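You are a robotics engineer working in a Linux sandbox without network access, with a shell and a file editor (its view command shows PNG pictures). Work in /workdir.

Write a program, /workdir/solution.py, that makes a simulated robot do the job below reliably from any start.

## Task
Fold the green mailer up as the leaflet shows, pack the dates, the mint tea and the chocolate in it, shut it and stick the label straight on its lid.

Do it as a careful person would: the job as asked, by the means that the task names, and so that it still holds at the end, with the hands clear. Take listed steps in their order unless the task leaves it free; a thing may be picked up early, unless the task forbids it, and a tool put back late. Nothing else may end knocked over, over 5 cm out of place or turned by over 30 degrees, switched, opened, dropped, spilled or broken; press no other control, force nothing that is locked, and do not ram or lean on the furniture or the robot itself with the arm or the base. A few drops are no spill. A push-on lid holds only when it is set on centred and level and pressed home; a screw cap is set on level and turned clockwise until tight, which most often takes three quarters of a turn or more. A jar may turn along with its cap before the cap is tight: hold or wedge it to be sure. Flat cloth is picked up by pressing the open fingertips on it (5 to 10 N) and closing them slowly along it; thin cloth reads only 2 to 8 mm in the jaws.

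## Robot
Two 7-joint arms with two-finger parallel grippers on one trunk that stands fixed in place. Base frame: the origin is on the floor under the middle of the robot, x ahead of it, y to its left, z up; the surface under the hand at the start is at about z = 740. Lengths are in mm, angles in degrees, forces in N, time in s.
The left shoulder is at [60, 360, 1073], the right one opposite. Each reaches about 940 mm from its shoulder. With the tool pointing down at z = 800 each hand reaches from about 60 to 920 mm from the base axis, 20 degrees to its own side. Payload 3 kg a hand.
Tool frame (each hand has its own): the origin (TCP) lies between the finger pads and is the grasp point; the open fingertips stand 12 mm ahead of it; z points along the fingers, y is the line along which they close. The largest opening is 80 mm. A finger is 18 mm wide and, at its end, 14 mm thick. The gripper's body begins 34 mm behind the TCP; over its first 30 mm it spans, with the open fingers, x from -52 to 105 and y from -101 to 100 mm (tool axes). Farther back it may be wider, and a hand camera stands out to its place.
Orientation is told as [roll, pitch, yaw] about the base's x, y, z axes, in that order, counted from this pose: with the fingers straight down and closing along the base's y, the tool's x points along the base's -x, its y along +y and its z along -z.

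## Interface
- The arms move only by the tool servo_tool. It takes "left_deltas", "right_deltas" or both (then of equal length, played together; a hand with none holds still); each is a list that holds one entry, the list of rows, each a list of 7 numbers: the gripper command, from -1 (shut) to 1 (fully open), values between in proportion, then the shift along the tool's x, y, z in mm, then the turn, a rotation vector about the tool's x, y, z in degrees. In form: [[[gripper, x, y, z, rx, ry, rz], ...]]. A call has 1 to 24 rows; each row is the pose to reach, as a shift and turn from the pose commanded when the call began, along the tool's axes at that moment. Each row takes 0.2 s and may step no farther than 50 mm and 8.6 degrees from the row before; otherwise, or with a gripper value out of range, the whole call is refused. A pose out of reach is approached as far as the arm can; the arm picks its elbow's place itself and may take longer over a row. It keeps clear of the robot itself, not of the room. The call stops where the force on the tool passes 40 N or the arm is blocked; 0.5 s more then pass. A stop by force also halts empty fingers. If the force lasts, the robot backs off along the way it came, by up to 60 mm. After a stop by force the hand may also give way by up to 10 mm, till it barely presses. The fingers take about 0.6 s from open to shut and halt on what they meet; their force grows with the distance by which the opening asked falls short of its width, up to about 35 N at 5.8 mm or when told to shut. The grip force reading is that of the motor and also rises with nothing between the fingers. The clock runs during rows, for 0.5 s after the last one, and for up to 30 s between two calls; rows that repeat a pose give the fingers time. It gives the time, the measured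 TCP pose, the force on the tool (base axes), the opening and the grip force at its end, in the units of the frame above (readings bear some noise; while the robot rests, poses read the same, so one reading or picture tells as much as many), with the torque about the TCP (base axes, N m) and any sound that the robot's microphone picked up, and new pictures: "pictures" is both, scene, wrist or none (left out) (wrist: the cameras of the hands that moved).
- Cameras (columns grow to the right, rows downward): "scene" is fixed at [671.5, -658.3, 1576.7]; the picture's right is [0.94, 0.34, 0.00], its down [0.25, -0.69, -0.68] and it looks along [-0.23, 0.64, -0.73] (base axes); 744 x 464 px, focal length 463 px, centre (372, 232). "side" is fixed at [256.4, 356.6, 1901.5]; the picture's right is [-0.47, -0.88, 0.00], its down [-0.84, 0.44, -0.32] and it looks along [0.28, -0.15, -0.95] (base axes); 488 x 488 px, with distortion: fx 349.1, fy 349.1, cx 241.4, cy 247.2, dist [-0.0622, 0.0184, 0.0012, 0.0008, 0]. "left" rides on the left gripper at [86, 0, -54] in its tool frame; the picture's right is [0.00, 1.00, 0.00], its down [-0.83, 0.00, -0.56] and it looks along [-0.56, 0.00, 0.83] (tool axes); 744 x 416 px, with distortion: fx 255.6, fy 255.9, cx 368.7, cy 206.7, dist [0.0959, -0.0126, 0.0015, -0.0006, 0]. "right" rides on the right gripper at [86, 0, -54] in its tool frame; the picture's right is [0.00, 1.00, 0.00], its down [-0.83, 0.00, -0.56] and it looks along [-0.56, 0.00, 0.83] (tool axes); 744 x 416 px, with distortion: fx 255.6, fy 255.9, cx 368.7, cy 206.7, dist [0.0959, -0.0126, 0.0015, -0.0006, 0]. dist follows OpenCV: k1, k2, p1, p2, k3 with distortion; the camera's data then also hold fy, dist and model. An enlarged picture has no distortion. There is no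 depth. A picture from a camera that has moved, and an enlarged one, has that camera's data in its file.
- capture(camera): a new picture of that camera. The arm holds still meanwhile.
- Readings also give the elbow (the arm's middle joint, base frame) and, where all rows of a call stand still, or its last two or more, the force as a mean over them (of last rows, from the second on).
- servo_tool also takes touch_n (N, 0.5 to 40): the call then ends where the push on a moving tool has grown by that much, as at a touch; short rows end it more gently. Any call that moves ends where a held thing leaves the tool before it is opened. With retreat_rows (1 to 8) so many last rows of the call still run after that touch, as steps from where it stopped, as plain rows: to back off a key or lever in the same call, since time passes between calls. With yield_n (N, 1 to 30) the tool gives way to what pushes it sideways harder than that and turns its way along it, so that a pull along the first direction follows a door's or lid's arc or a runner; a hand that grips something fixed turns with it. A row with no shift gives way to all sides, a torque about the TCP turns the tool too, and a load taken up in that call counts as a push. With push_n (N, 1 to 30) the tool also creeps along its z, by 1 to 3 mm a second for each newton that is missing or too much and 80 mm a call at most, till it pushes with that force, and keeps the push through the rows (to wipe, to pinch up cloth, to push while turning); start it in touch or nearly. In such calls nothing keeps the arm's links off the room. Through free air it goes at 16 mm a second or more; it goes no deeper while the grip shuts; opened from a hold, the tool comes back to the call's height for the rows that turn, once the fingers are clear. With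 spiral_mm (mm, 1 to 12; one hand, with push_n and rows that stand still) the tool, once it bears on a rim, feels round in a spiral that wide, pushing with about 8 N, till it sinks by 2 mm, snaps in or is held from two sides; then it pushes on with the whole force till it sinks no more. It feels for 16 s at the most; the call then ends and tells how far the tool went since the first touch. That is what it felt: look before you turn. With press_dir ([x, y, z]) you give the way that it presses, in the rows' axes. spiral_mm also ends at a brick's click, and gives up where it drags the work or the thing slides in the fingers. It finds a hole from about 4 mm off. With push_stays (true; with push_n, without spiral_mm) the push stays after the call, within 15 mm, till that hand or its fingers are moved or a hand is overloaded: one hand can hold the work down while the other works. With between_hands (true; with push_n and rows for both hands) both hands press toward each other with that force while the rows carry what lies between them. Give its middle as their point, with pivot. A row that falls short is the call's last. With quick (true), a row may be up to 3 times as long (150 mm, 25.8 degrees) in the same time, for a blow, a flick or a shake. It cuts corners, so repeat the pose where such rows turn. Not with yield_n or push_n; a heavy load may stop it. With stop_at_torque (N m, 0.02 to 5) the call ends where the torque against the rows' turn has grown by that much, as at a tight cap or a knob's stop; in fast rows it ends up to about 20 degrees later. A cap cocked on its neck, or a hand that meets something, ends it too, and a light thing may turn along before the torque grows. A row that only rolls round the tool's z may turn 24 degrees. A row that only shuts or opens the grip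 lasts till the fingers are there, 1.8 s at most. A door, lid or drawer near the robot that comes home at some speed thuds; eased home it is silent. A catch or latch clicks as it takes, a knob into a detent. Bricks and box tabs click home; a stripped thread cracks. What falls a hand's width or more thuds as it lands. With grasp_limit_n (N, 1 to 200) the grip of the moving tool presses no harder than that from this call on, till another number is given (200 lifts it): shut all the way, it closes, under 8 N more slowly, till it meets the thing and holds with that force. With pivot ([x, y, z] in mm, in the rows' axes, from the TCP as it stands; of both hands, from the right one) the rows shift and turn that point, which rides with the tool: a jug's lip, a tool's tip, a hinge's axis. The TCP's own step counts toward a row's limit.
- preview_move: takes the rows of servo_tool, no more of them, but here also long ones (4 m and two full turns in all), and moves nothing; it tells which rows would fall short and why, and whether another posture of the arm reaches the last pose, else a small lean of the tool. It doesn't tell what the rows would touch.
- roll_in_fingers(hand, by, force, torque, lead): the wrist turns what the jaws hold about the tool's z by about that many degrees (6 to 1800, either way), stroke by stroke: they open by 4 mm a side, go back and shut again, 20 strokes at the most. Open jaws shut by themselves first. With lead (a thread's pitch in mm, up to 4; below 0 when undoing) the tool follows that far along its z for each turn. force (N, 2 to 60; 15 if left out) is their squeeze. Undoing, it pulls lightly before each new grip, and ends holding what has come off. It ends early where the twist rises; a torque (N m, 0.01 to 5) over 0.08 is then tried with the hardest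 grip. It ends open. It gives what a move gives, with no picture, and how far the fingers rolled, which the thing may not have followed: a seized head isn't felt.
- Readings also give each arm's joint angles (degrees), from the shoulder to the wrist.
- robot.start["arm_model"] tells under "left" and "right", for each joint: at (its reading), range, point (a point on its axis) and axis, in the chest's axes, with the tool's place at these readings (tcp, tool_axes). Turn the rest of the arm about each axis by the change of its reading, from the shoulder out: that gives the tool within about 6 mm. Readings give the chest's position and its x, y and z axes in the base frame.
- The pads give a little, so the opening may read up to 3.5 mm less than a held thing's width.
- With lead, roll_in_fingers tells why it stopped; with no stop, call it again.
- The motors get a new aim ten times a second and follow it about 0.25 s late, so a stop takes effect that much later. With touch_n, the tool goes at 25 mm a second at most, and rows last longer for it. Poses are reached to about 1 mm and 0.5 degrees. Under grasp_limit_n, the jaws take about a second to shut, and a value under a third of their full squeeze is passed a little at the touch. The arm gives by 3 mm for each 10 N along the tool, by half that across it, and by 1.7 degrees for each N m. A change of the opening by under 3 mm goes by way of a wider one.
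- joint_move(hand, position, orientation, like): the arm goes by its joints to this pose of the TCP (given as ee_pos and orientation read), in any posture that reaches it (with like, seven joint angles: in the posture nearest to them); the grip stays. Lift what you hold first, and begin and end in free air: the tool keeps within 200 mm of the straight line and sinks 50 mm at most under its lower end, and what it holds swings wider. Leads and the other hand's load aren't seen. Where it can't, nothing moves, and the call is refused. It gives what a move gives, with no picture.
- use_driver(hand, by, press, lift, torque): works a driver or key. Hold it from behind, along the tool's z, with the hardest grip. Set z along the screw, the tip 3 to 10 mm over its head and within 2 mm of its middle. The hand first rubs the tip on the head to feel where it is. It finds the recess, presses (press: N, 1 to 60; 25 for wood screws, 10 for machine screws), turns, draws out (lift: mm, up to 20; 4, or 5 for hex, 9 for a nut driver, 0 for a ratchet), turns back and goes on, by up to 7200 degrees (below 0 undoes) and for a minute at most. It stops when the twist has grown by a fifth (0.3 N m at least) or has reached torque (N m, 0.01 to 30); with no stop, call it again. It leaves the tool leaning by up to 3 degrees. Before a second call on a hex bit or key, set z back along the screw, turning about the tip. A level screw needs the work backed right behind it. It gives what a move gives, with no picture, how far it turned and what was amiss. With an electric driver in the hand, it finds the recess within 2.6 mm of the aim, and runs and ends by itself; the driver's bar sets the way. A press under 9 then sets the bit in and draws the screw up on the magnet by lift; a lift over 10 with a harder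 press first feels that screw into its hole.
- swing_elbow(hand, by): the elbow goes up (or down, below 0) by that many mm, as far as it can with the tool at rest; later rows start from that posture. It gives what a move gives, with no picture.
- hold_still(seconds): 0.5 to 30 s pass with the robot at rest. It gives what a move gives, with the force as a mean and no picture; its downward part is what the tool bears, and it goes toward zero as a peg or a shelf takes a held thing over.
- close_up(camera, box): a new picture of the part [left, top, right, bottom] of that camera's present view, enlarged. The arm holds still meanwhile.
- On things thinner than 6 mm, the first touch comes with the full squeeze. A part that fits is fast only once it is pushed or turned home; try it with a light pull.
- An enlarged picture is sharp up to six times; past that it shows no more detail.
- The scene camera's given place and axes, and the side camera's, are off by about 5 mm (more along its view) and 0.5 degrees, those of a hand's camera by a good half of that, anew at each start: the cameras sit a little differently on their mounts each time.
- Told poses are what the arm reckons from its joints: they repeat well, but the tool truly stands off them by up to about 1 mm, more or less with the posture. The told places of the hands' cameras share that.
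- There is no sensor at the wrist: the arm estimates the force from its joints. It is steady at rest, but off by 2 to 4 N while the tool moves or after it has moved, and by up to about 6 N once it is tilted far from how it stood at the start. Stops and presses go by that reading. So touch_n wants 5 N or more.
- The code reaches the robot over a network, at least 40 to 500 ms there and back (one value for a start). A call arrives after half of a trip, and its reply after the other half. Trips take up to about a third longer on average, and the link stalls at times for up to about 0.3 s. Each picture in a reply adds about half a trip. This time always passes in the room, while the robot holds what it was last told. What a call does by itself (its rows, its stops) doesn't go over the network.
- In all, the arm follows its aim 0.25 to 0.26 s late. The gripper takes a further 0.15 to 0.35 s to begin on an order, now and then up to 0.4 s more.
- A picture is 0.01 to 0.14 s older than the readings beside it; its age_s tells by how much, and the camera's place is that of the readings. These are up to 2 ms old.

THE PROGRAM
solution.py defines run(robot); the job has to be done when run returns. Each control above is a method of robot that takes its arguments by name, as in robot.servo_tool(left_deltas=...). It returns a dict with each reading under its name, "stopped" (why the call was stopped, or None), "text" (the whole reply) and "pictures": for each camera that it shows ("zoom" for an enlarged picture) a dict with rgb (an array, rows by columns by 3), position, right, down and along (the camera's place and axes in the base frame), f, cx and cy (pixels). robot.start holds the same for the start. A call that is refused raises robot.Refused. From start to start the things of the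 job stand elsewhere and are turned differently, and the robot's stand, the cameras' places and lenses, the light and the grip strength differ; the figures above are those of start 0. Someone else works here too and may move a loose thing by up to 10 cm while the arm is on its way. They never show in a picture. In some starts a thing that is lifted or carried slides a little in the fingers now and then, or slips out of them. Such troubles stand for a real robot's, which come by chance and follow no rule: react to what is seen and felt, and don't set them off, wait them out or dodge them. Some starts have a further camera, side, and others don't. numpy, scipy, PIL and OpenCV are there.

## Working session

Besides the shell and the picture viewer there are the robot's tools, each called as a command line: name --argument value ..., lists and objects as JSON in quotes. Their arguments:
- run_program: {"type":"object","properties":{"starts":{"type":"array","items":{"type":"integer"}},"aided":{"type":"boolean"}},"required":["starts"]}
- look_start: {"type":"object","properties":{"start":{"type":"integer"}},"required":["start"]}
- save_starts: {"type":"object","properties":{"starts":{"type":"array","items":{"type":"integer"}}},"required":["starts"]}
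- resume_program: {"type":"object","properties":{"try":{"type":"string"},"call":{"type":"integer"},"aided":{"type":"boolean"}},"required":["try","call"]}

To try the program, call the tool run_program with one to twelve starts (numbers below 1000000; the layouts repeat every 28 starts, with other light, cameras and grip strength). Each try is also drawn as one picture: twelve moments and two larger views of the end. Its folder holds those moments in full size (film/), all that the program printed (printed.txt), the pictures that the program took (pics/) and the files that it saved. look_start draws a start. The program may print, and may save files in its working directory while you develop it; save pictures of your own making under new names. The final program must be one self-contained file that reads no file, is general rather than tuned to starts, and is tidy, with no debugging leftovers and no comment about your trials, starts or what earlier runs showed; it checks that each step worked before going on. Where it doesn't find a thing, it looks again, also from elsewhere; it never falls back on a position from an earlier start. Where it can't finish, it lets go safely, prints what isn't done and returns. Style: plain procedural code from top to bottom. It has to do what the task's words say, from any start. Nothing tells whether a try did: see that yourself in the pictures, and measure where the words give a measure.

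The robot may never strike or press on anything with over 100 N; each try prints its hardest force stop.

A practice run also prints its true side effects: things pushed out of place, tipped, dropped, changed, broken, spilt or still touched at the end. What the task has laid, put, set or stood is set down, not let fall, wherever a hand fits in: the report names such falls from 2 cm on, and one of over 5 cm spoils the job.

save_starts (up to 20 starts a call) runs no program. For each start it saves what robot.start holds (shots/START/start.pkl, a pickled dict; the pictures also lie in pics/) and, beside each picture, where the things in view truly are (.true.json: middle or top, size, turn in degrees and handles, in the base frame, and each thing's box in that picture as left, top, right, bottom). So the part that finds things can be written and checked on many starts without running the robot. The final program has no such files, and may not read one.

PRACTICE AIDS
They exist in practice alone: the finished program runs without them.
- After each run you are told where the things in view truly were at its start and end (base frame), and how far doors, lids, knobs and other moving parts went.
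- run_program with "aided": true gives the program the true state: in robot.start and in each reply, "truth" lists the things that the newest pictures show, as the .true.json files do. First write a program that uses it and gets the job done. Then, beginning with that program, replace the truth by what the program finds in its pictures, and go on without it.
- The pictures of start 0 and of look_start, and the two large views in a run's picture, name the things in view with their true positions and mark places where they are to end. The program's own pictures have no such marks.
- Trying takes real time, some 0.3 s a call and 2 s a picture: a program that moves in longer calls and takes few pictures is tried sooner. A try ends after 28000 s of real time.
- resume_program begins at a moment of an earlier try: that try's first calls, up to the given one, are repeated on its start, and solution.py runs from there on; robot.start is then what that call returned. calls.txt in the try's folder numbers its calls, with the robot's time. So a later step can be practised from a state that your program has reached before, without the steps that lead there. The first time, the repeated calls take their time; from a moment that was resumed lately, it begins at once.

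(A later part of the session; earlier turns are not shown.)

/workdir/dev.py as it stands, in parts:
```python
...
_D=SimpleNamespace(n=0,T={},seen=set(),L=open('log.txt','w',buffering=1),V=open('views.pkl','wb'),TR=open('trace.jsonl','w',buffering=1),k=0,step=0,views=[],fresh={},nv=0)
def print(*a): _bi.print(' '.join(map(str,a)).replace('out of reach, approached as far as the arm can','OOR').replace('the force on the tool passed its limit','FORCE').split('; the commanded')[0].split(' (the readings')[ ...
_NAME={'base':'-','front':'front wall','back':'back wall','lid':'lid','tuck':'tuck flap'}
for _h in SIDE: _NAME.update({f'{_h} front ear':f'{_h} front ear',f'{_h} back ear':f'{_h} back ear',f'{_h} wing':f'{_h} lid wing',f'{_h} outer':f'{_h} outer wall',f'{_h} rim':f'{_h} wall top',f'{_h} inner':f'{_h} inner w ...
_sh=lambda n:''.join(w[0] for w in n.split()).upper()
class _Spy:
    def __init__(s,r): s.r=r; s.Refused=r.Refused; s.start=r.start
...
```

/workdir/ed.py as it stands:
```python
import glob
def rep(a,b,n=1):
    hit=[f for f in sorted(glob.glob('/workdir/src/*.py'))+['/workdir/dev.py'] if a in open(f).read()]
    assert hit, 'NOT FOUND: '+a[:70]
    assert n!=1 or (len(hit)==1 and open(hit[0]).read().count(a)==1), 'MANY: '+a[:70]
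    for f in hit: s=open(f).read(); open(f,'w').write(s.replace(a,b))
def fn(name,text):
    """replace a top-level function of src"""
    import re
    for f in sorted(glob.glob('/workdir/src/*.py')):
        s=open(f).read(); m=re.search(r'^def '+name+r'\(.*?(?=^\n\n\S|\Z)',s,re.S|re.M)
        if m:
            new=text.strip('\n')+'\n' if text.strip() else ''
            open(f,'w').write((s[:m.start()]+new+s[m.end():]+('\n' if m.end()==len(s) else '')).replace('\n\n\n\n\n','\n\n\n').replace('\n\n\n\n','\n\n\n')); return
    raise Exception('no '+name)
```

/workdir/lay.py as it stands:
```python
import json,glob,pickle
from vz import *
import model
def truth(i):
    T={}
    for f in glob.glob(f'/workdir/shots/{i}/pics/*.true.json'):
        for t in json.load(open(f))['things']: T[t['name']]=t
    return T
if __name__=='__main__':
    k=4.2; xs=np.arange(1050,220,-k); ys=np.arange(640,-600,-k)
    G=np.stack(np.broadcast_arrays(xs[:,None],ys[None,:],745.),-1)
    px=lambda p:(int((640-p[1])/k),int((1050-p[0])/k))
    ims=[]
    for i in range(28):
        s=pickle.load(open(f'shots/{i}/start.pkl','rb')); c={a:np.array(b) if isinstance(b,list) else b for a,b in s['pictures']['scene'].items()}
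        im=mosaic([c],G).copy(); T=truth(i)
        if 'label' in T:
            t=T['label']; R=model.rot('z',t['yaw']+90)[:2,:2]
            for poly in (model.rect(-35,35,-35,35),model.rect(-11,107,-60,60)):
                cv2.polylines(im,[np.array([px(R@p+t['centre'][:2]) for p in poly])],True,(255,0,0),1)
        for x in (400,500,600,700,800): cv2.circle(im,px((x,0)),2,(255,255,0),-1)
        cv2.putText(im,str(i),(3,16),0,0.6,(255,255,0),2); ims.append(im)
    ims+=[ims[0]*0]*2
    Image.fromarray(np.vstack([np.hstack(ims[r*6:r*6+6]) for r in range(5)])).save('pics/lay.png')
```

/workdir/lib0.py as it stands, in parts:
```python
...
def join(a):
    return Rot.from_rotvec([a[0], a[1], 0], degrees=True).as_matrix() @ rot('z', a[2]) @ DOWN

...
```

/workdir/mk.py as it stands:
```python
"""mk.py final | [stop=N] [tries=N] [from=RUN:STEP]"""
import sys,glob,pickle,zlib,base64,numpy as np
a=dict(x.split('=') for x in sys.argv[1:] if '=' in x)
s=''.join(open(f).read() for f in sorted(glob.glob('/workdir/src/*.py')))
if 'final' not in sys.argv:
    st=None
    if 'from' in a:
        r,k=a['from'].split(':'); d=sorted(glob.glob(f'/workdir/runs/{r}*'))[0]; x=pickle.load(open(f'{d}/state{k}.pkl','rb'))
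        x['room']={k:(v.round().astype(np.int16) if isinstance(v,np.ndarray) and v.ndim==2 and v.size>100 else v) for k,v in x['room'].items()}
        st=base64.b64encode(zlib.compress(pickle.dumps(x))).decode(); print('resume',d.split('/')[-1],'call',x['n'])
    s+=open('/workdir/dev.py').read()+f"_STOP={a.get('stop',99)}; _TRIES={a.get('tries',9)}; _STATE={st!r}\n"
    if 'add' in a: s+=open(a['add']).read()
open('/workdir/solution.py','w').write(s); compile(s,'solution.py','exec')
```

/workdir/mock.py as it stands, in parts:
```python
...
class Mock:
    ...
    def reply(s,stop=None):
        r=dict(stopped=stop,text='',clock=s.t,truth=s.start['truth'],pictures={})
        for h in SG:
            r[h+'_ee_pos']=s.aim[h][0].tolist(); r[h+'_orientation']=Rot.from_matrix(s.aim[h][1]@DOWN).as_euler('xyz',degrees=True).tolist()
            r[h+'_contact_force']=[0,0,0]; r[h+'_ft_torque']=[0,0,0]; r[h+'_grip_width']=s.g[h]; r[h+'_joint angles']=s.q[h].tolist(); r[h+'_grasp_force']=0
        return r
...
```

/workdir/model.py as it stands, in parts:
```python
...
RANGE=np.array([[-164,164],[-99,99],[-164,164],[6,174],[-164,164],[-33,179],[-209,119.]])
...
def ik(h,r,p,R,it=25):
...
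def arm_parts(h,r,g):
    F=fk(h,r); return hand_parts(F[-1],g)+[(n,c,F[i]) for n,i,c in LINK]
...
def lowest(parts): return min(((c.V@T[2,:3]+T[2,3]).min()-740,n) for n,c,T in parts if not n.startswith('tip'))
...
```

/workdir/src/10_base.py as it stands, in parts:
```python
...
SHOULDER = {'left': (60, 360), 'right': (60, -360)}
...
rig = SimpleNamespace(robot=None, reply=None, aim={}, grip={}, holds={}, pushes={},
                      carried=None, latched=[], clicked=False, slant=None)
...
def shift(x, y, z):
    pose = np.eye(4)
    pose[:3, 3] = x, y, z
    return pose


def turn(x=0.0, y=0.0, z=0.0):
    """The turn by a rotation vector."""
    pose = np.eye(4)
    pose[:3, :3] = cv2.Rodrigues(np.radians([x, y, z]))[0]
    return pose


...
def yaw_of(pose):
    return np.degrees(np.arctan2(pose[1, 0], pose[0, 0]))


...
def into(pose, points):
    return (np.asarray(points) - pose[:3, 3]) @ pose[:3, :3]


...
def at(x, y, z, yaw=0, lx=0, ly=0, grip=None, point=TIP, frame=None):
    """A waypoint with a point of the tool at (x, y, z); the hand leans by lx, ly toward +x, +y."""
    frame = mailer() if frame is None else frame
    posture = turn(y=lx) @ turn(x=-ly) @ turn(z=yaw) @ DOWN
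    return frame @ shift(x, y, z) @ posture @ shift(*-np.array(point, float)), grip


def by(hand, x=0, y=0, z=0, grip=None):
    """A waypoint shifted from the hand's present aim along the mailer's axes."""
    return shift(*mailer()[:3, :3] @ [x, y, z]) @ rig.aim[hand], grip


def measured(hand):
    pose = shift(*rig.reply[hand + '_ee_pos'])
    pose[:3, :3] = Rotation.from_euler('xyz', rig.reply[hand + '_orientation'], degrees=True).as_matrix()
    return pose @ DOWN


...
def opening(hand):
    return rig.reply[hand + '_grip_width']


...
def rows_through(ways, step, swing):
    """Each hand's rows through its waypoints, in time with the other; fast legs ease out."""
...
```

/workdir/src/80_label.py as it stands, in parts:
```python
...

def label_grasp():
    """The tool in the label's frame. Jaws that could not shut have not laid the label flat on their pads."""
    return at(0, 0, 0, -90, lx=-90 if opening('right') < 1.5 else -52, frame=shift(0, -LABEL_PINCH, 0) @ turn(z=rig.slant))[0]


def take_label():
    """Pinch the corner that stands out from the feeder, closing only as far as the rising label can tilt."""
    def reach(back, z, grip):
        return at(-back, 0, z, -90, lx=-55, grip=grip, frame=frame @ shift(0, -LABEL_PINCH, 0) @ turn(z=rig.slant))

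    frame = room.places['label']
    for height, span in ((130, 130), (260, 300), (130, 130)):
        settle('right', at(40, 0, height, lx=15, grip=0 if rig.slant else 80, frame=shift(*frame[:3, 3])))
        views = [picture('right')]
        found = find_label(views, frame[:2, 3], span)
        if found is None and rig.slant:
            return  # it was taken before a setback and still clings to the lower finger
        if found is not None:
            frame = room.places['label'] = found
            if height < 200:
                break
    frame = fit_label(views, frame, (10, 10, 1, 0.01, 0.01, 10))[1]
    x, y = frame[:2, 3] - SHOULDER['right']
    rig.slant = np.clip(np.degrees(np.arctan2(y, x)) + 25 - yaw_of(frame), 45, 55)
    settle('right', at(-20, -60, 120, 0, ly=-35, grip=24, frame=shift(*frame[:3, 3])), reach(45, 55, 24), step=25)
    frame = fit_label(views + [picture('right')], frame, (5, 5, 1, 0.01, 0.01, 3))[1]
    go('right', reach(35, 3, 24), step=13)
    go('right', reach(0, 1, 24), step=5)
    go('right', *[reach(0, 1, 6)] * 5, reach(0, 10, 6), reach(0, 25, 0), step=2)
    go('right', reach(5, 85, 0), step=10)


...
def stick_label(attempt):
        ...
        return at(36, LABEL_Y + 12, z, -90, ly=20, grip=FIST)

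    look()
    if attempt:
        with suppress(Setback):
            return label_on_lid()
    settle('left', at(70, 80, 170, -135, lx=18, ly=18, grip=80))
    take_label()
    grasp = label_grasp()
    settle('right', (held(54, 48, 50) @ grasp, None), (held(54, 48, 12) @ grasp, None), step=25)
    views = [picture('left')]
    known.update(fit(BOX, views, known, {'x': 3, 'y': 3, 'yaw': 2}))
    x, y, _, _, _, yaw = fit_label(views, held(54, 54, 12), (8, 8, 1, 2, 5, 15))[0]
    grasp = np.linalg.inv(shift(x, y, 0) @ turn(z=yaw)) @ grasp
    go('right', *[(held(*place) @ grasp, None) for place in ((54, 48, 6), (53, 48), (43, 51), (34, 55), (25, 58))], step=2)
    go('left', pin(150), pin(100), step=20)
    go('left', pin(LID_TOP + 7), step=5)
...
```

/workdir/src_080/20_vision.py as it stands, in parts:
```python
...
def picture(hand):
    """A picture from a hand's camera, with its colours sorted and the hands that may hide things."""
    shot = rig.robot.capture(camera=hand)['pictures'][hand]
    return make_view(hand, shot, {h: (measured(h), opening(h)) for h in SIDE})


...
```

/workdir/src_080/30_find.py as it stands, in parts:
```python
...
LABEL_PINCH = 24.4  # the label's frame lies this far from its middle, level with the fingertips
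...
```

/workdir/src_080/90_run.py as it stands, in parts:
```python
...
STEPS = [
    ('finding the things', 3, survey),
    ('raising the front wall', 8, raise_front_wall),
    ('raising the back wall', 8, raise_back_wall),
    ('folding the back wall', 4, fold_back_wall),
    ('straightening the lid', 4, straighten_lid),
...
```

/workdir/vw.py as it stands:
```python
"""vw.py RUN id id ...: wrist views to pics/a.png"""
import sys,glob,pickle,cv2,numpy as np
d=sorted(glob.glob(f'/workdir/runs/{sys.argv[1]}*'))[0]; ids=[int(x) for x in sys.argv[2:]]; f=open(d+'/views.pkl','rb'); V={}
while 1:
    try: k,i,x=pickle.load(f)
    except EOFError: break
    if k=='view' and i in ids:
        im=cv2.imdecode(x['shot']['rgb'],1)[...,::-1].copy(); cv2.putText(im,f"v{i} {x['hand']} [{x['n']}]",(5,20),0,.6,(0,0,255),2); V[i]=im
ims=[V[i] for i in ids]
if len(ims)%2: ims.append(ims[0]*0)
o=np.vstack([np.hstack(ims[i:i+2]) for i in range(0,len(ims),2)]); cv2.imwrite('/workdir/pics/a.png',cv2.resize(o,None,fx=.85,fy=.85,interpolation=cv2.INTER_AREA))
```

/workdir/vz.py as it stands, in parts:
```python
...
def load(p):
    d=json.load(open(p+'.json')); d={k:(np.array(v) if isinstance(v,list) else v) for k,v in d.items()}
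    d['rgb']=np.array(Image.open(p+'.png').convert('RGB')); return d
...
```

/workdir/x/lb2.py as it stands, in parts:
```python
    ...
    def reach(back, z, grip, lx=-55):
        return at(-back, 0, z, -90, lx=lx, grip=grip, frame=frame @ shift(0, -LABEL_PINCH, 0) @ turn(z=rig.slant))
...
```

```bash
cd /workdir && cat t_mock.py | head -40; grep -n "^def \|^class " model.py mock.py; python3 - <<'E'
import json,glob,numpy as np
o=[]
for s in range(28):
    for f in glob.glob(f'/workdir/shots/{s}/pics/*.true.json'):
        T=json.load(open(f)); T=T['things'] if isinstance(T,dict) else T
        t=[x for x in T if x['name']=='label']
        if t:
            c=t[0]['centre']; o.append(f"{s}:({c[0]:.0f},{c[1]:.0f},{t[0]['yaw']+90:.0f})"); break
print(*o)
E
```

```text
"""kinematic dry run of the whole program with vision stubbed.  t_mock.py START [stop]"""
import sys,glob,pickle,time
import mock,model,warnings; warnings.simplefilter('ignore')
from lay import truth
src=''.join(open(f).read() for f in sorted(glob.glob('/workdir/src/*.py'))); open('/tmp/solution_m.py','w').write(src)
G={}; exec(compile(src,'/tmp/solution_m.py','exec'),G); globals().update({k:v for k,v in G.items() if not k.startswith('__')})
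i=int(sys.argv[1]); T=truth(i); m=mock.Mock(str(i)); m.hold_still=lambda seconds:m.reply()
S=pickle.load(open(f'shots/{i}/start.pkl','rb'))
def survey(attempt):
    t=T['green mailer']; known.update(dict.fromkeys([*PANELS,*SEAT['left'],*SEAT['right']],0.),x=520.,y=0.,z=740.,yaw=0.)
    V=[make_view(h,S['pictures'][h],{k:(measured(k),80) for k in SIDE}) for h in SIDE]+[make_view('left',S['pictures']['scene'],{})]
    pass
    known.update(x=t['centre'][0],y=t['centre'][1],yaw=wrap(t['yaw']+90))
    for n in GOODS:
        #,n,(550,200),500,[9]); print(n,None if f is None else (f[:3,3].round(),round(yaw_of(f))),T[n]['centre'],T[n]['yaw'])
        room.places[n]=shift(*T[n]['centre'][:2],749)@turn(z=T[n]['yaw'])
    #(550,-300),400); print('label',None if f is None else (out_of(f,(LABEL_PINCH,0,0)).round(),round(yaw_of(f))),T['label']['centre'],T['label']['yaw']+90)
    room.places['label']=shift(*T['label']['centre'])@turn(z=T['label']['yaw']+90)@shift(-LABEL_PINCH,0,0)
    t0=time.time(); map_room(V)
def look(doubts=None,thorough=0):
    for k,v in {'front':40,'back':15}.items():
        if doubts and k in doubts and known[k]<v: known[k]=v
def fit_label(views,frame,spread): return [0]*6,frame
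def find_good_(views,name,centre,span,floor=None): return room.places[name] if floor is None else mailer()
def opening(hand):
    if sys._getframe(1).f_code.co_name=='latch_side_wall': rig.clicked=True; return 10
    return rig.reply[hand+'_grip_width'] if sys._getframe(1).f_code.co_name not in("check_grip","pinch_front_wall") else 44 if sys._getframe(1).f_code.co_name=="check_grip" else 3
_ps=plan_slide
def plan(stage,*a):
    t0=time.time(); p=_ps(stage,*a); p and print(stage,'%.0f,%.0f,%.0f'%p[-1],end=' | '); return p
_pf=perform
def perf(what,*a): rig.heard='click'; return _pf(what,*a)
G.update(project=lambda v,*a,_p=project:None if v is None else _p(v,*a),sample=lambda v,*a,_s=sample:np.zeros(1) if v is None else _s(v,*a),hemmed_in=lambda v,n,g,y:n=='mint tea' and y<70 and sys._getframe(1).f_code.co_name!='take_good',feel=lambda h,w,step=2:go(h,(shift(0,0,max(0,762-w[0][2,3]))@w[0],w[1])),bear_down=lambda *a:None,print=lambda *a:'Set' in a[0] and print(*a),look=look,picture=lambda h:None,fit_label=fit_label,find_good=find_good_,find_label=lambda *a:room.places['label'],opening=opening,fit=lambda s,v,k,*a:k,plan_slide=plan,perform=perf)
STEPS[0]=('survey',1,survey)
if len(sys.argv)>2: STEPS[:]=STEPS[:int(sys.argv[2])]
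AB={'FW':'front','BW':'back','L':'lid','TF':'tuck'}
for h in SIDE: AB.update({h[0].upper()+a:h+' '+b for a,b in dict(FE='front ear',BE='back ear',LW='wing',OW='outer',WT='rim',IW='inner').items()})
m.box=lambda:model.box_parts(mailer(),{a:known[b] for a,b in AB.items()})
_st=m.servo_tool; m.servo_tool=lambda touch_n=0,**k:_st(**k)
run(m); print('calls',m.n,'time',round(m.t))
model.py:4:def rot(a,d): return Rot.from_euler(a,d,degrees=True).as_matrix()
model.py:5:def H(R=np.eye(3),p=(0,0,0)):
model.py:13:def fk(h,r):
model.py:20:def ik(h,r,p,R,it=25):
model.py:32:def boxp(x,y,z): return np.array([[a,b,c] for a in x for b in y for c in z],float)
model.py:33:def cyl(c,ax,r,l0,l1,n=14):
model.py:38:class Cv:
model.py:47:def dist(a,Ta,b,Tb,far=60):
model.py:69:def hand_parts(T,g):
model.py:71:def arm_parts(h,r,g):
model.py:73:def pairs(A,B,lim,far=60):
model.py:76:def slab(poly): return Cv(np.array([[x,y,z] for x,y in poly for z in (0,3)]),4)
model.py:77:def rect(x0,x1,y0,y1): return [(x0,y0),(x1,y0),(x1,y1),(x0,y1)]
model.py:91:def box_parts(T,A):
model.py:98:def lowest(parts): return min(((c.V@T[2,:3]+T[2,3]).min()-740,n) for n,c,T in parts if not n.startswith('tip'))
model.py:99:def draw(parts,c,az,el,size=420,span=520):
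mock.py:5:class Mock:
0:(514,-341,26) 1:(448,-333,8) 2:(609,-311,17) 3:(590,-355,-16) 4:(573,-372,-13) 5:(482,-319,-14) 6:(490,-306,8) 7:(538,-263,-25) 8:(431,-315,9) 9:(450,-420,6) 10:(527,-306,5) 11:(543,-359,27) 12:(609,-347,-30) 13:(538,-418,-20) 14:(573,-436,17) 15:(480,-450,19) 16:(571,-457,-33) 17:(533,-280,-14) 18:(528,-293,-37) 19:(649,-408,14) 20:(625,-308,-18) 21:(519,-329,-10) 22:(527,-460,21) 23:(520,-434,-6) 24:(453,-409,-27) 25:(585,-425,-18) 26:(573,-310,16) 27:(566,-367,-12)
```

```bash
cd /workdir && cat mock.py && sed -n 8,31p model.py
```

```text
"""kinematic dry run of solution.py: reach, arm-arm and table clearance.  usage: mock.py start|rundir:call"""
import sys,pickle,json,glob,os,runpy
from model import *
DOWN=np.diag([-1.,1,-1])
class Mock:
    class Refused(Exception): pass
    mock=True
    def __init__(s,a):
        if ':' in a:
            d,n=a.split(':'); rows=[json.loads(l) for l in open(glob.glob(f'/workdir/runs/{d}*')[0]+'/trace.jsonl')]
            T={}
            for r in rows:
                if r['n']<=int(n):
                    s.start=r
                    t=r.get('truth') or []
                    for x in (t['things'] if isinstance(t,dict) else t): T[x['name']]=x
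        else:
            s.start=pickle.load(open(f'/workdir/shots/{a}/start.pkl','rb')); T={}
            for f in glob.glob(f'/workdir/shots/{a}/pics/*.true.json'):
                for t in json.load(open(f))['things']: T[t['name']]=t
        s.start['truth']=list(T.values()); s.n=0; s.t=0; s.notes={}
        s.q={h:np.array(s.start[h+'_joint angles']) for h in SG}; s.g={h:s.start[h+'_grip_width'] for h in SG}
        s.aim={h:(np.array(s.start[h+'_ee_pos']),rot('xyz',s.start[h+'_orientation'])@DOWN) for h in SG}
    def reply(s,stop=None):
        r=dict(stopped=stop,text='',clock=s.t,truth=s.start['truth'],pictures={})
        for h in SG:
            r[h+'_ee_pos']=s.aim[h][0].tolist(); r[h+'_orientation']=Rot.from_matrix(s.aim[h][1]@DOWN).as_euler('xyz',degrees=True).tolist()
            r[h+'_contact_force']=[0,0,0]; r[h+'_ft_torque']=[0,0,0]; r[h+'_grip_width']=s.g[h]; r[h+'_joint angles']=s.q[h].tolist(); r[h+'_grasp_force']=0
        return r
    def joint_move(s,hand,position,orientation,like=None):
        s.n+=1; s.aim[hand]=(np.array(position),rot('xyz',orientation)@DOWN); s.q[hand],ep,er=ik(hand,like,*s.aim[hand],it=80)
        if ep+er>1: print('joint_move short',ep,er)
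        return s.reply()
    def servo_tool(s,left_deltas=None,right_deltas=None,**kw):
        s.n+=1; D={h:d[0] for h,d in (('left',left_deltas),('right',right_deltas)) if d}; a0=dict(s.aim); best=(99,); low=(99,); err=(0,); lim=(99,); hit=(99,)
        n=len(list(D.values())[0])
        if 'touch_n' in kw: n=(n+1)//2
        for i in range(n):
            for h,d in D.items():
                r=np.array(d[i]); pr=np.array(d[i-1]) if i else np.zeros(7)
                assert np.linalg.norm(r[1:4]-pr[1:4])<=50.01*(3 if kw.get('quick') else 1)
                s.aim[h]=(a0[h][0]+a0[h][1]@r[1:4],a0[h][1]@Rot.from_rotvec(r[4:],degrees=True).as_matrix()); s.g[h]=(r[0]+1)*40
                s.q[h],ep,er=ik(h,s.q[h],*s.aim[h]); err=max(err,(round(ep+er,1),h,i))
                m=np.minimum(s.q[h]-RANGE[:,0],RANGE[:,1]-s.q[h]); m[3]=min(m[3],s.q[h][3]-32); lim=min(lim,(round(m.min()),h,'j%d'%(m.argmin()+1)))
            if i%2==0 or i==n-1:
                A,B=[arm_parts(h,s.q[h],s.g[h]) for h in ('left','right')]
                p=pairs(A,B,30,30)
                if p: best=min(best,p[0]+(i,))
                low=min(low,lowest(A)+('L',),lowest(B)+('R',))
                if hasattr(s,'box'):
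                    X=s.box()
                    for h,P in (('left',A),('right',B)):
                        if h in D:
                            fast=i>0 and np.linalg.norm(np.subtract(D[h][i][1:4],D[h][i-1][1:4]))>15
                            p=pairs([a for a in P if fast or a[0][:3] not in('tip','fin')],X,6,8)
                            if p: hit=min(hit,p[0]+(h[0],i))
        s.t+=n*.2+.8
        import traceback
        w=[f for f in traceback.extract_stack() if 'solution' in f.filename and f.name not in('go','move','settle','run','perform')]
        for kind,v,bad in (('box',hit,hit[0]<5),('arms',best,best[0]<18),('table',(round(low[0]),)+low[1:],low[0]<4),('SHORT',(-err[0],)+err[1:],err[0]>1),('limit',lim,lim[0]<5)):
            if bad:
                k=(w[0].name,kind)+tuple(x for x in v[1:] if isinstance(x,str)); s.notes[k]=min(s.notes.get(k,(999,)),(float(v[0]),'/'.join(str(f.lineno) for f in w[:2])))
        return s.reply('touch' if 'touch_n' in kw else None)
if __name__=='__main__':
    os.makedirs('/tmp/mock',exist_ok=True); os.chdir('/tmp/mock')
    m=Mock(sys.argv[1]); runpy.run_path('/workdir/solution.py')['run'](m); print('calls',m.n,'time',round(m.t))
PRE=[H(rot('x',al))@H(p=(a,0,d)) for a,d,al in DH]
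SG={'right':np.array([1,1,1,-1,1,-1,1.]),'left':np.array([-1,1,-1,-1,-1,-1,-1.])}
OFF=np.array([0,0,0,0,0,180,0.])
RANGE=np.array([[-164,164],[-99,99],[-164,164],[6,174],[-164,164],[-33,179],[-209,119.]])
TOOL=H(rot('z',180),(0,0,207))
def fk(h,r):
    q=np.radians(SG[h]*r+OFF); T=H(p=(60,360 if h=='left' else -360,740)); out=[]
    for A,a in zip(PRE,q):
        c,s=np.cos(a),np.sin(a)
        T=T@A@np.array([[c,-s,0,0],[s,c,0,0],[0,0,1,0],[0,0,0,1]]); out.append(T)
    out.append(T@TOOL); return out
REST=np.array([0,0,0,130,0,50,0.])
def ik(h,r,p,R,it=25):
    r=np.array(r,float)
    for k in range(it):
        F=fk(h,r); T=F[-1]
        e=np.r_[(p-T[:3,3])/300,Rot.from_matrix(R@T[:3,:3].T).as_rotvec()]
        if k>1 and np.abs(e).max()<3e-4: break
        J=np.array([np.r_[np.cross(f[:3,2],T[:3,3]-f[:3,3])/300,f[:3,2]]*s for f,s in zip(F,SG[h])]).T
        Ji=J.T@np.linalg.inv(J@J.T+1e-3*np.eye(6))
        d=np.degrees(Ji@e)
        if k==0: d+=0.03*(np.eye(7)-Ji@J)@(REST-r)
        r=np.clip(r+np.clip(d,-15,15),RANGE[:,0],RANGE[:,1])
    return r,np.linalg.norm(e[:3])*300,np.degrees(np.linalg.norm(e[3:]))
```

```bash
cd /workdir && cat > x/lbik.py <<'E'
import sys; sys.path.insert(0,'/workdir')
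exec(open('/workdir/ld.py').read())
import model
from lay import truth
def CP(s): return at(0,0,0,-90,lx=-90,frame=shift(0,-LABEL_PINCH,0)@turn(z=s))[0]
for name in ('old',(40,45),(45,45),(50,45),(50,55)):
    res=[]
    for i in range(28):
        T=truth(i)['label']; F=shift(*T['centre'])@turn(z=T['yaw']+90)@shift(-LABEL_PINCH,0,0)
        x,y=F[:2,3]-SHOULDER['right']; sl=np.clip(np.degrees(np.arctan2(y,x))+25-yaw_of(F),45,55)
        if name=='old': reach=lambda b,z: at(-b,0,z,-90,lx=-55,frame=F@shift(0,-LABEL_PINCH,0)@turn(z=sl))
        else: reach=lambda b,z: (F@shift(2,0,z+6)@turn(y=name[0])@CP(min(sl,name[1]))@shift(0,0,-b),None)
        rig.aim['right']=at(460,-240,920,frame=np.eye(4),ly=-15)[0]; rig.grip['right']=0
        q=model.ik('right',[10,0,0,140,0,45,0],rig.aim['right'][:3,3],rig.aim['right'][:3,:3],80)[0]
        P=shift(*F[:3,3]); M=shift(470,-30,740)
        rows=rows_through({'right':[at(40,0,130,lx=15,frame=P),at(-20,-60,120,0,ly=-35,frame=P),reach(45,45),reach(35,1),reach(0,1),reach(0,85),(M@shift(4,-15,173)@turn(y=48)@CP(45),None)]},25,8)['right']
        Q=[];E=[];L=[]
        for p,_ in rows:
            q,ep,er=model.ik('right',q,p[:3,3],p[:3,:3]); Q.append(q); E.append(ep+er); L.append(model.lowest(model.arm_parts('right',q,34)))
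        Q=np.array(Q); m=np.minimum(Q-model.RANGE[:,0],model.RANGE[:,1]-Q).min(0)
        res.append((round(m.min()),f'j{m.argmin()+1}',i,round(max(E),1),round(min(L)[0]),min(L)[1],round(Q[:,3].min())))
    print(name,*[' '.join(map(str,r)) for r in sorted(res)[:4]],'low',min(r[4] for r in res),'j4min',min(r[6] for r in res),'err',max(r[3] for r in res),sep=' | ')
E
python3 x/lbik.py
```

```text
old | 0 j4 24 0.1 23 body 140 | 0 j5 18 0.8 23 body 124 | 4 j4 5 0.1 23 body 135 | 5 j4 8 0.0 23 body 145 | low | 23 | j4min | 97 | err | 0.8
(40, 45) | 0 j4 24 0.0 20 body 140 | 0 j5 18 11.3 20 body 124 | 4 j4 5 0.0 20 body 135 | 8 j4 8 0.0 20 body 145 | low | 20 | j4min | 97 | err | 11.3
(45, 45) | 0 j5 18 1.2 28 body 124 | 1 j4 24 0.0 28 body 140 | 5 j4 5 0.0 28 body 135 | 9 j4 8 0.0 28 body 145 | low | 28 | j4min | 97 | err | 1.2
(50, 45) | 2 j4 24 0.0 35 body 140 | 4 j5 18 0.0 35 body 124 | 6 j4 5 0.0 35 body 135 | 9 j4 8 0.0 35 body 145 | low | 35 | j4min | 97 | err | 0.0
(50, 55) | 2 j4 24 0.0 35 body 140 | 7 j4 5 0.0 35 body 135 | 7 j4 18 0.0 28 body 124 | 9 j4 8 0.0 35 body 145 | low | 28 | j4min | 97 | err | 0.0
```

```bash
cd /workdir && python3 - <<'E'
exec(open('ed.py').read())
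fn('label_grasp','''
def corner_pinch():
    """The tool, in the label's frame, with its pads flat on the label's near right corner."""
    return at(0, 0, 0, -90, lx=-90, frame=shift(0, -LABEL_PINCH, 0) @ turn(z=rig.slant))[0]
''')
rep("grasp = label_grasp()","grasp = corner_pinch()")
rep('''feeder, closing only as far as the rising label can tilt."""''','''feeder; the pads tilt only the way that the label bends."""''')
rep("""    def reach(back, z, grip):
        return at(-back, 0, z, -90, lx=-55, grip=grip, frame=frame @ shift(0, -LABEL_PINCH, 0) @ turn(z=rig.slant))
""","""    def reach(back, z, grip):
        return frame @ shift(2, 0, z) @ turn(y=48) @ corner_pinch() @ shift(0, 0, -back), grip
""")
rep("""ly=-35, grip=24, frame=shift(*frame[:3, 3])), reach(45, 55, 24), step=25)""","""ly=-35, grip=34, frame=shift(*frame[:3, 3])), reach(50, 30, 34), step=25)""")
rep("""    go('right', reach(35, 3, 24), step=13)
    go('right', reach(0, 1, 24), step=5)
    go('right', *[reach(0, 1, 6)] * 5, reach(0, 10, 6), reach(0, 25, 0), step=2)
    go('right', reach(5, 85, 0), step=10)
""","""    go('right', reach(35, 6, 34), reach(0, 6, 34), step=5)
    go('right', *[reach(0, 6, 0)] * 6, reach(0, 25, 0), step=2)
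    go('right', reach(5, 85, 0), step=10)
""")
E
cat > x/lb2.py <<'E'
def _lab(tag):
    picture('right'); t=_D.fresh.get('label')
    if not t: rig.robot.capture(camera='scene'); t=_D.fresh.get('label')
    p=into(measured('right'),t['centre'])
    print('  LAB',tag,'w',opening('right'),rig.reply['right_grasp_force'],'F',rig.reply['right_contact_force'],p.round(0).tolist(),t['centre'],t['tilt'],t['yaw'],t.get('foot_top_z'))
_go=go
def go(hand,*way,**o):
    if len(way)==7:
        _go(hand,*way[:6],**o); _lab('shut'); _go(hand,by(hand,z=8),**o); _lab('+8'); way=way[6:]
    _go(hand,*way,**o)
    if o.get('step',99)<=10: _lab(round(rig.slant))
STEPS[1:]=[('pinch',1,lambda a:take_label())]
E
python3 mk.py add=x/lb2.py
```

```text
(no output)
```

run_program --starts '[18,14,102614]' --aided true

```text
start 18: the program ran to its end; ended at 46 s after 28 calls; force stops 0; side effects: parcel label is still touched; picture: runs/084_start18/film.png
truly, at the start (base frame, mm): green mailer middle [475.0, 122.0, 741.0], turned -63.0 degrees; dates middle [484.0, 504.0, 757.0], turned 66.0 degrees; green mailer inside top [479.0, 124.0, 743.0], turned -63.0 degrees; mint tea middle [562.0, 469.0, 757.0], turned 66.0 degrees; chocolate middle [639.0, 434.0, 757.0], turned 66.0 degrees; label middle [528.0, -293.0, 815.0], turned -127.0 degrees; green mailer right back ear middle [608.0, 53.0, 741.0], turned to 0.0 degrees (shut 90.0, open 0.0); green mailer right outer wall middle [539.0, -2.0, 741.0], turned to -0.0 degrees (shut 90.0, open 0.0); green mailer right wall top middle [558.0, -38.0, 741.0], turned to 0.0 degrees (shut 90.0, open 0.0); green mailer left inner wall middle [374.0, 316.0, 741.0], turned to 0.0 degrees (shut 90.0, open 0.0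); green mailer right lid wing middle [684.0, 96.0, 741.0], turned to 0.0 degrees (shut 90.0, open 0.0); green mailer right inner wall middle [576.0, -72.0, 741.0], turned to 0.0 degrees (shut 90.0, open 0.0); green mailer left wall top middle [392.0, 282.0, 741.0], turned to -0.0 degrees (shut 90.0, open 0.0); green mailer back wall middle [553.0, 163.0, 741.0], turned to -0.0 degrees (shut 90.0, open 0.0); green mailer left outer wall middle [411.0, 247.0, 741.0], turned to -0.0 degrees (shut 90.0, open 0.0); green mailer right front ear middle [455.0, -27.0, 741.0], turned to -0.0 degrees (shut 90.0, open 0.0)
truly, at the end (base frame, mm): green mailer middle [475.0, 122.0, 741.0], turned -63.0 degrees; dates middle [484.0, 504.0, 757.0], turned 66.0 degrees; green mailer inside top [479.0, 124.0, 743.0], turned -63.0 degrees; mint tea middle [562.0, 469.0, 757.0], turned 66.0 degrees; chocolate middle [639.0, 434.0, 757.0], turned 66.0 degrees; label middle [518.0, -290.0, 883.0], turned -126.0 degrees; label feeder middle [563.0, -320.0, 777.0], turned -128.0 degrees; green mailer left outer wall middle [411.0, 247.0, 741.0], turned to -0.0 degrees (shut 90.0, open 0.0); green mailer left wall top middle [392.0, 282.0, 741.0], turned to -0.0 degrees (shut 90.0, open 0.0); green mailer left back ear middle [495.0, 271.0, 741.0], turned to 0.0 degrees (shut 90.0, open 0.0); green mailer left front ear middle [342.0, 191.0, 741.0], turned to -0.0 degrees (shut 90.0, open 0.0); green mailer left inner wall middle [374.0, 316.0, 741.0], turned to 0.0 degrees (shut 90.0, open 0.0); green mailer back wall middle [553.0, 163.0, 741.0], turned to -0.0 degrees (shut 90.0, open 0.0); green mailer front wall middle [397.0, 82.0, 741.0], turned to -0.0 degrees (shut 90.0,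 open 0.0); green mailer left lid wing middle [574.0, 308.0, 741.0], turned to 0.0 degrees (shut 90.0, open 0.0); green mailer lid middle [630.0, 202.0, 741.0], turned to -0.0 degrees (shut 90.0, open 0.0)
truly, parts that move: green mailer right back ear turns from 90 (shut) to 0 (open) degrees: 0 at the start, 0 to 0 on the way, 0 at the end; green mailer right outer wall turns from 90 (shut) to 0 (open) degrees: -0 at the start, -0 to -0 on the way, -0 at the end; green mailer right wall top turns from 90 (shut) to 0 (open) degrees: 0 at the start, 0 to 0 on the way, 0 at the end; green mailer left inner wall turns from 90 (shut) to 0 (open) degrees: 0 at the start, 0 to 0 on the way, 0 at the end; green mailer right lid wing turns from 90 (shut) to 0 (open) degrees: 0 at the start, 0 to 0 on the way, 0 at the end; green mailer right inner wall turns from 90 (shut) to 0 (open) degrees: 0 at the start, 0 to 0 on the way, 0 at the end; green mailer left wall top turns from 90 (shut) to 0 (open) degrees: -0 at the start, -0 to -0 on the way, -0 at the end; green mailer back wall turns from 90 (shut) to 0 (open) degrees: -0 at the start, -0 to -0 on the way, -0 at the end

start 14: the program ran to its end; ended at 41 s after 28 calls; force stops 0; side effects: parcel label is still touched; picture: runs/084_start14/film.png
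truly, at the start (base frame, mm): green mailer middle [539.0, -32.0, 741.0], turned -76.0 degrees; dates middle [529.0, 437.0, 757.0], turned 36.0 degrees; green mailer inside top [543.0, -31.0, 743.0], turned -76.0 degrees; mint tea middle [579.0, 369.0, 757.0], turned 36.0 degrees; chocolate middle [630.0, 300.0, 757.0], turned 36.0 degrees; label middle [573.0, -436.0, 815.0], turned -73.0 degrees; beige work board middle [579.0, 369.0, 744.0], turned 36.0 degrees; green mailer left inner wall middle [485.0, 180.0, 741.0], turned to 0.0 degrees (shut 90.0, open 0.0); green mailer left wall top middle [494.0, 142.0, 741.0], turned to 0.0 degrees (shut 90.0, open 0.0); green mailer left back ear middle [592.0, 108.0, 741.0], turned to 0.0 degrees (shut 90.0, open 0.0); green mailer left outer wall middle [504.0, 103.0, 741.0], turned to -0.0 degrees (shut 90.0, open 0.0); green mailer left lid wing middle [677.0, 126.0, 741.0], turned to 0.0 degrees (shut 90.0, open 0.0); green mailer right back ear middle [653.0, -130.0, 741.0], turned to 0.0 degrees (shut 90.0, open 0.0); green mailer right outer wall middle [574.0, -168.0, 741.0], turned to -0.0 degrees (shut 90.0, open 0.0); green mailer right wall top middle [584.0, -206.0, 741.0], turned to 0.0 degrees (shut 90.0, open 0.0); green mailer right inner wall middle [593.0, -244.0, 741.0], turned to 0.0 degrees (shut 90.0, open 0.0)
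truly, at the end (base frame, mm): green mailer middle [539.0, -32.0, 741.0], turned -76.0 degrees; dates middle [529.0, 437.0, 757.0], turned 36.0 degrees; green mailer inside top [543.0, -31.0, 743.0], turned -76.0 degrees; mint tea middle [579.0, 369.0, 757.0], turned 36.0 degrees; chocolate middle [630.0, 300.0, 757.0], turned 36.0 degrees; label middle [565.0, -442.0, 883.0], turned -72.0 degrees; label feeder middle [619.0, -422.0, 777.0], turned -73.0 degrees; green mailer left wall top middle [494.0, 142.0, 741.0], turned to 0.0 degrees (shut 90.0, open 0.0); green mailer left outer wall middle [504.0, 103.0, 741.0], turned to -0.0 degrees (shut 90.0, open 0.0); green mailer left inner wall middle [485.0, 180.0, 741.0], turned to 0.0 degrees (shut 90.0, open 0.0); green mailer left back ear middle [592.0, 108.0, 741.0], turned to 0.0 degrees (shut 90.0, open 0.0); green mailer left front ear middle [425.0, 65.0, 741.0], turned to -0.0 degrees (shut 90.0, open 0.0); prayer mat middle [670.0, -645.0, 742.0], its own corners [[492.0, -527.0, 741.0], [492.0, -766.0, 741.0], [849.0, -769.0, 741.0], [849.0, -521.0, 741.0]], 100% lying open; green mailer left lid wing middle [677.0, 126.0, 741.0], turned to 0.0 degrees (shut 90.0, open 0.0); green mailer back wall middle [624.0, -10.0, 741.0], turned to -0.0 degrees (shut 90.0, open 0.0); green mailer front wall middle [454.0, -54.0, 741.0], turned to -0.0 degrees (shut 90.0, open 0.0)
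truly, parts that move: green mailer left inner wall turns from 90 (shut) to 0 (open) degrees: 0 at the start, 0 to 0 on the way, 0 at the end; green mailer left wall top turns from 90 (shut) to 0 (open) degrees: 0 at the start, 0 to 0 on the way, 0 at the end; green mailer left back ear turns from 90 (shut) to 0 (open) degrees: 0 at the start, 0 to 0 on the way, 0 at the end; green mailer left outer wall turns from 90 (shut) to 0 (open) degrees: -0 at the start, -0 to -0 on the way, -0 at the end; green mailer left lid wing turns from 90 (shut) to 0 (open) degrees: 0 at the start, 0 to 0 on the way, 0 at the end; green mailer right back ear turns from 90 (shut) to 0 (open) degrees: 0 at the start, 0 to 0 on the way, 0 at the end; green mailer right outer wall turns from 90 (shut) to 0 (open) degrees: -0 at the start, -0 to -0 on the way, -0 at the end; green mailer right wall top turns from 90 (shut) to 0 (open) degrees: 0 at the start, 0 to 0 on the way, 0 at the end

start 102614: the program ran to its end; ended at 48 s after 28 calls; force stops 0; side effects: parcel label is still touched; picture: runs/084_start102614/film.png
truly, at the start (base frame, mm): green mailer middle [608.0, -91.0, 741.0], turned -107.0 degrees; dates middle [492.0, 386.0, 757.0], turned 58.0 degrees; green mailer inside top [612.0, -92.0, 743.0], turned -107.0 degrees; mint tea middle [564.0, 342.0, 757.0], turned 58.0 degrees; chocolate middle [636.0, 297.0, 757.0], turned 58.0 degrees; label middle [527.0, -460.0, 815.0], turned -69.0 degrees; beige work board middle [564.0, 342.0, 744.0], turned 58.0 degrees; green mailer right back ear middle [654.0, -234.0, 741.0], turned to 0.0 degrees (shut 90.0, open 0.0); green mailer right outer wall middle [567.0, -225.0, 741.0], turned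 to -0.0 degrees (shut 90.0, open 0.0); green mailer right wall top middle [555.0, -263.0, 741.0], turned to 0.0 degrees (shut 90.0, open 0.0); green mailer right inner wall middle [543.0, -300.0, 741.0], turned to 0.0 degrees (shut 90.0, open 0.0); green mailer right lid wing middle [739.0, -256.0, 741.0], turned to 0.0 degrees (shut 90.0, open 0.0); label feeder middle [572.0, -443.0, 777.0], turned -69.0 degrees; green mailer right front ear middle [489.0, -183.0, 741.0], turned to -0.0 degrees (shut 90.0, open 0.0); green mailer back wall middle [693.0, -117.0, 741.0], turned to -0.0 degrees (shut 90.0, open 0.0); green mailer lid middle [775.0, -143.0, 741.0], turned to -0.0 degrees (shut 90.0, open 0.0)
truly, at the end (base frame, mm): green mailer middle [608.0, -91.0, 741.0], turned -107.0 degrees; dates middle [492.0, 386.0, 757.0], turned 58.0 degrees; green mailer inside top [612.0, -92.0, 743.0], turned -107.0 degrees; mint tea middle [564.0, 342.0, 757.0], turned 58.0 degrees; chocolate middle [636.0, 297.0, 757.0], turned 58.0 degrees; label middle [520.0, -466.0, 883.0], turned -68.0 degrees; label feeder middle [572.0, -443.0, 777.0], turned -69.0 degrees; green mailer left front ear middle [562.0, 52.0, 741.0], turned to -0.0 degrees (shut 90.0, open 0.0); prayer mat middle [620.0, -645.0, 742.0], its own corners [[442.0, -527.0, 741.0], [442.0, -766.0, 741.0], [799.0, -768.0, 741.0], [799.0, -521.0, 741.0]], 100% lying open; green mailer left wall top middle [662.0, 80.0, 741.0], turned to 0.0 degrees (shut 90.0, open 0.0); green mailer left outer wall middle [650.0, 42.0, 741.0], turned to -0.0 degrees (shut 90.0, open 0.0); green mailer left inner wall middle [674.0, 118.0, 741.0], turned to 0.0 degrees (shut 90.0, open 0.0); green mailer front wall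 middle [525.0, -65.0, 741.0], turned to 0.0 degrees (shut 90.0, open 0.0); green mailer right inner wall middle [543.0, -300.0, 741.0], turned to 0.0 degrees (shut 90.0, open 0.0); green mailer right wall top middle [555.0, -263.0, 741.0], turned to 0.0 degrees (shut 90.0, open 0.0); green mailer left back ear middle [728.0, 0.0, 741.0], turned to 0.0 degrees (shut 90.0, open 0.0)
truly, parts that move: green mailer right back ear turns from 90 (shut) to 0 (open) degrees: 0 at the start, 0 to 0 on the way, 0 at the end; green mailer right outer wall turns from 90 (shut) to 0 (open) degrees: -0 at the start, -0 to -0 on the way, -0 at the end; green mailer right wall top turns from 90 (shut) to 0 (open) degrees: 0 at the start, 0 to 0 on the way, 0 at the end; green mailer right inner wall turns from 90 (shut) to 0 (open) degrees: 0 at the start, 0 to 0 on the way, 0 at the end; green mailer right lid wing turns from 90 (shut) to 0 (open) degrees: 0 at the start, 0 to 0 on the way, 0 at the end; green mailer right front ear turns from 90 (shut) to 0 (open) degrees: -0 at the start, -0 to -0 on the way, -0 at the end; green mailer back wall turns from 90 (shut) to 0 (open) degrees: -0 at the start, -0 to -0 on the way, -0 at the end; green mailer lid turns from 90 (shut) to 0 (open) degrees: -0 at the start, -0 to -0 on the way, -0 at the end
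```

```bash
cd /workdir; grep -h "LAB\|Setb\|!\|label v" runs/084_*/log.txt | sed 's/\.0//g;s/, /,/g' | cut -c1-170; python3 vw.py 084_start102614 7 8 9 10
```

```text
  label v8 [-0.8,-0.5,0.5,-0,-0,1] ('err',[0.4,0.9,0.4],np.float64(-0))
  label v9 [-0.1,-0.8,0.8,0,-0,0] ('err',[0.7,0.2,1.3],np.float64(0))
  LAB 45 w 34.4 0 F [1.3,-1.7,1] [3,12,44] [527,-460,815] 0 -69 [815,816]
  LAB shut w 0.4 41.9 F [2.4,0.3,10.2] [7,15,42] [527,-459,824] 0 -69 [815,833]
  LAB +8 w 0.4 41.6 F [2.8,1.4,0.7] [6,14,43] [527,-458,827] 12 -69 [815,838]
  LAB 45 w 0.4 41.9 F [-0.5,-0.3,1.5] [3,10,46] [526,-459,832] 22 -70 [815,849]
  LAB 45 w 0.4 42.2 F [0.8,-0.6,1.2] [-1,-2,48] [520,-466,883] 53 -68 [854,912]
  label v8 [-0.9,0.7,0.4,-0,-0,0.8] ('err',[-0.2,0.5,0.3],np.float64(-0.2))
  label v9 [-0.1,-1.1,1,0,-0,0.1] ('err',[0,-0.5,1.4],np.float64(-0))
  LAB 45 w 33.7 0.1 F [0.9,-1.2,2.7] [3,13,44] [573,-436,815] 0 -73 [815,816]
  LAB shut w 0.4 20.7 F [1.5,0.2,9.2] [7,15,42] [573,-435,824] 0 -73 [815,833]
  LAB +8 w 0.4 21.3 F [5.7,-0.8,-9.7] [7,14,42] [573,-435,824] 0 -73 [815,834]
  LAB 45 w 0.2 20.9 F [-0.9,0.3,-0.6] [3,9,45] [571,-436,831] 21 -74 [815,848]
  LAB 45 w 0.2 20.7 F [0,-1.6,0.9] [-1,-2,48] [565,-442,883] 54 -72 [854,912]
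  label v8 [-0.7,-0,0.8,0,-0,0.5] ('err',[0.1,0.3,0.6],np.float64(-0.5))
  label v9 [0.1,-0.3,0.7,0,-0,0.1] ('err',[-0.1,0.1,1.3],np.float64(-0.3))
  LAB 55 w 33.5 0.1 F [0.9,-1.7,-1.1] [-2,12,44] [528,-293,815] 0 -127 [815,816]
  LAB shut w 0.4 41.4 F [0.8,-6.8,6.9] [2,16,44] [531,-293,824] 0 -127 [815,833]
  LAB +8 w 0.4 42 F [5.8,-3.2,-15.5] [3,16,43] [531,-292,825] 0 -127 [815,834]
  LAB 55 w 0.4 42.4 F [0.8,-1.2,-1.7] [-3,10,46] [529,-292,832] 23 -128 [815,849]
  LAB 55 w 0.4 42.3 F [1,-1.7,-1.3] [-6,-2,46] [518,-290,883] 54 -126 [854,912]
```

View /workdir/pics/a.png

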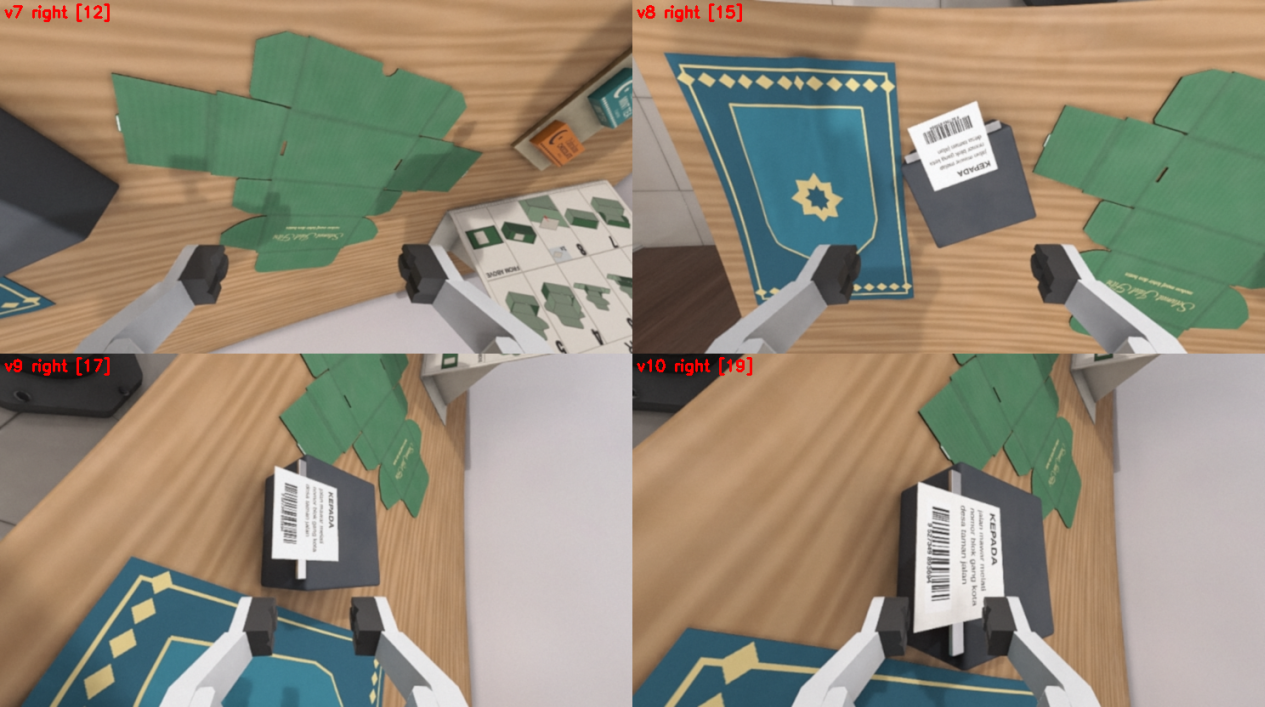

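```bash
cd /workdir && python3 - <<'E'
exec(open('ed.py').read())
rep("frame @ shift(2, 0, z) @ turn(y=48)","frame @ shift(4, 0, z) @ turn(y=48)")
rep("grip=34, frame=shift(*frame[:3, 3])), reach(50, 30, 34)","grip=46, frame=shift(*frame[:3, 3])), reach(50, 30, 46)")
rep("""reach(35, 6, 34), reach(0, 6, 34), step=5)
    go('right', *[reach(0, 6, 0)] * 6, reach(0, 25, 0), step=2)""","""reach(35, 11, 46), reach(0, 11, 46), step=5)
    go('right', *[reach(0, 11, 0)] * 8, reach(0, 25, 0), step=2)""")
E
sed -i 's/len(way)==7/len(way)==9/;s/way\[:6\]/way[:8]/;s/way\[6:\]/way[8:]/' x/lb2.py; python3 mk.py add=x/lb2.py
```

```text
(no output)
```

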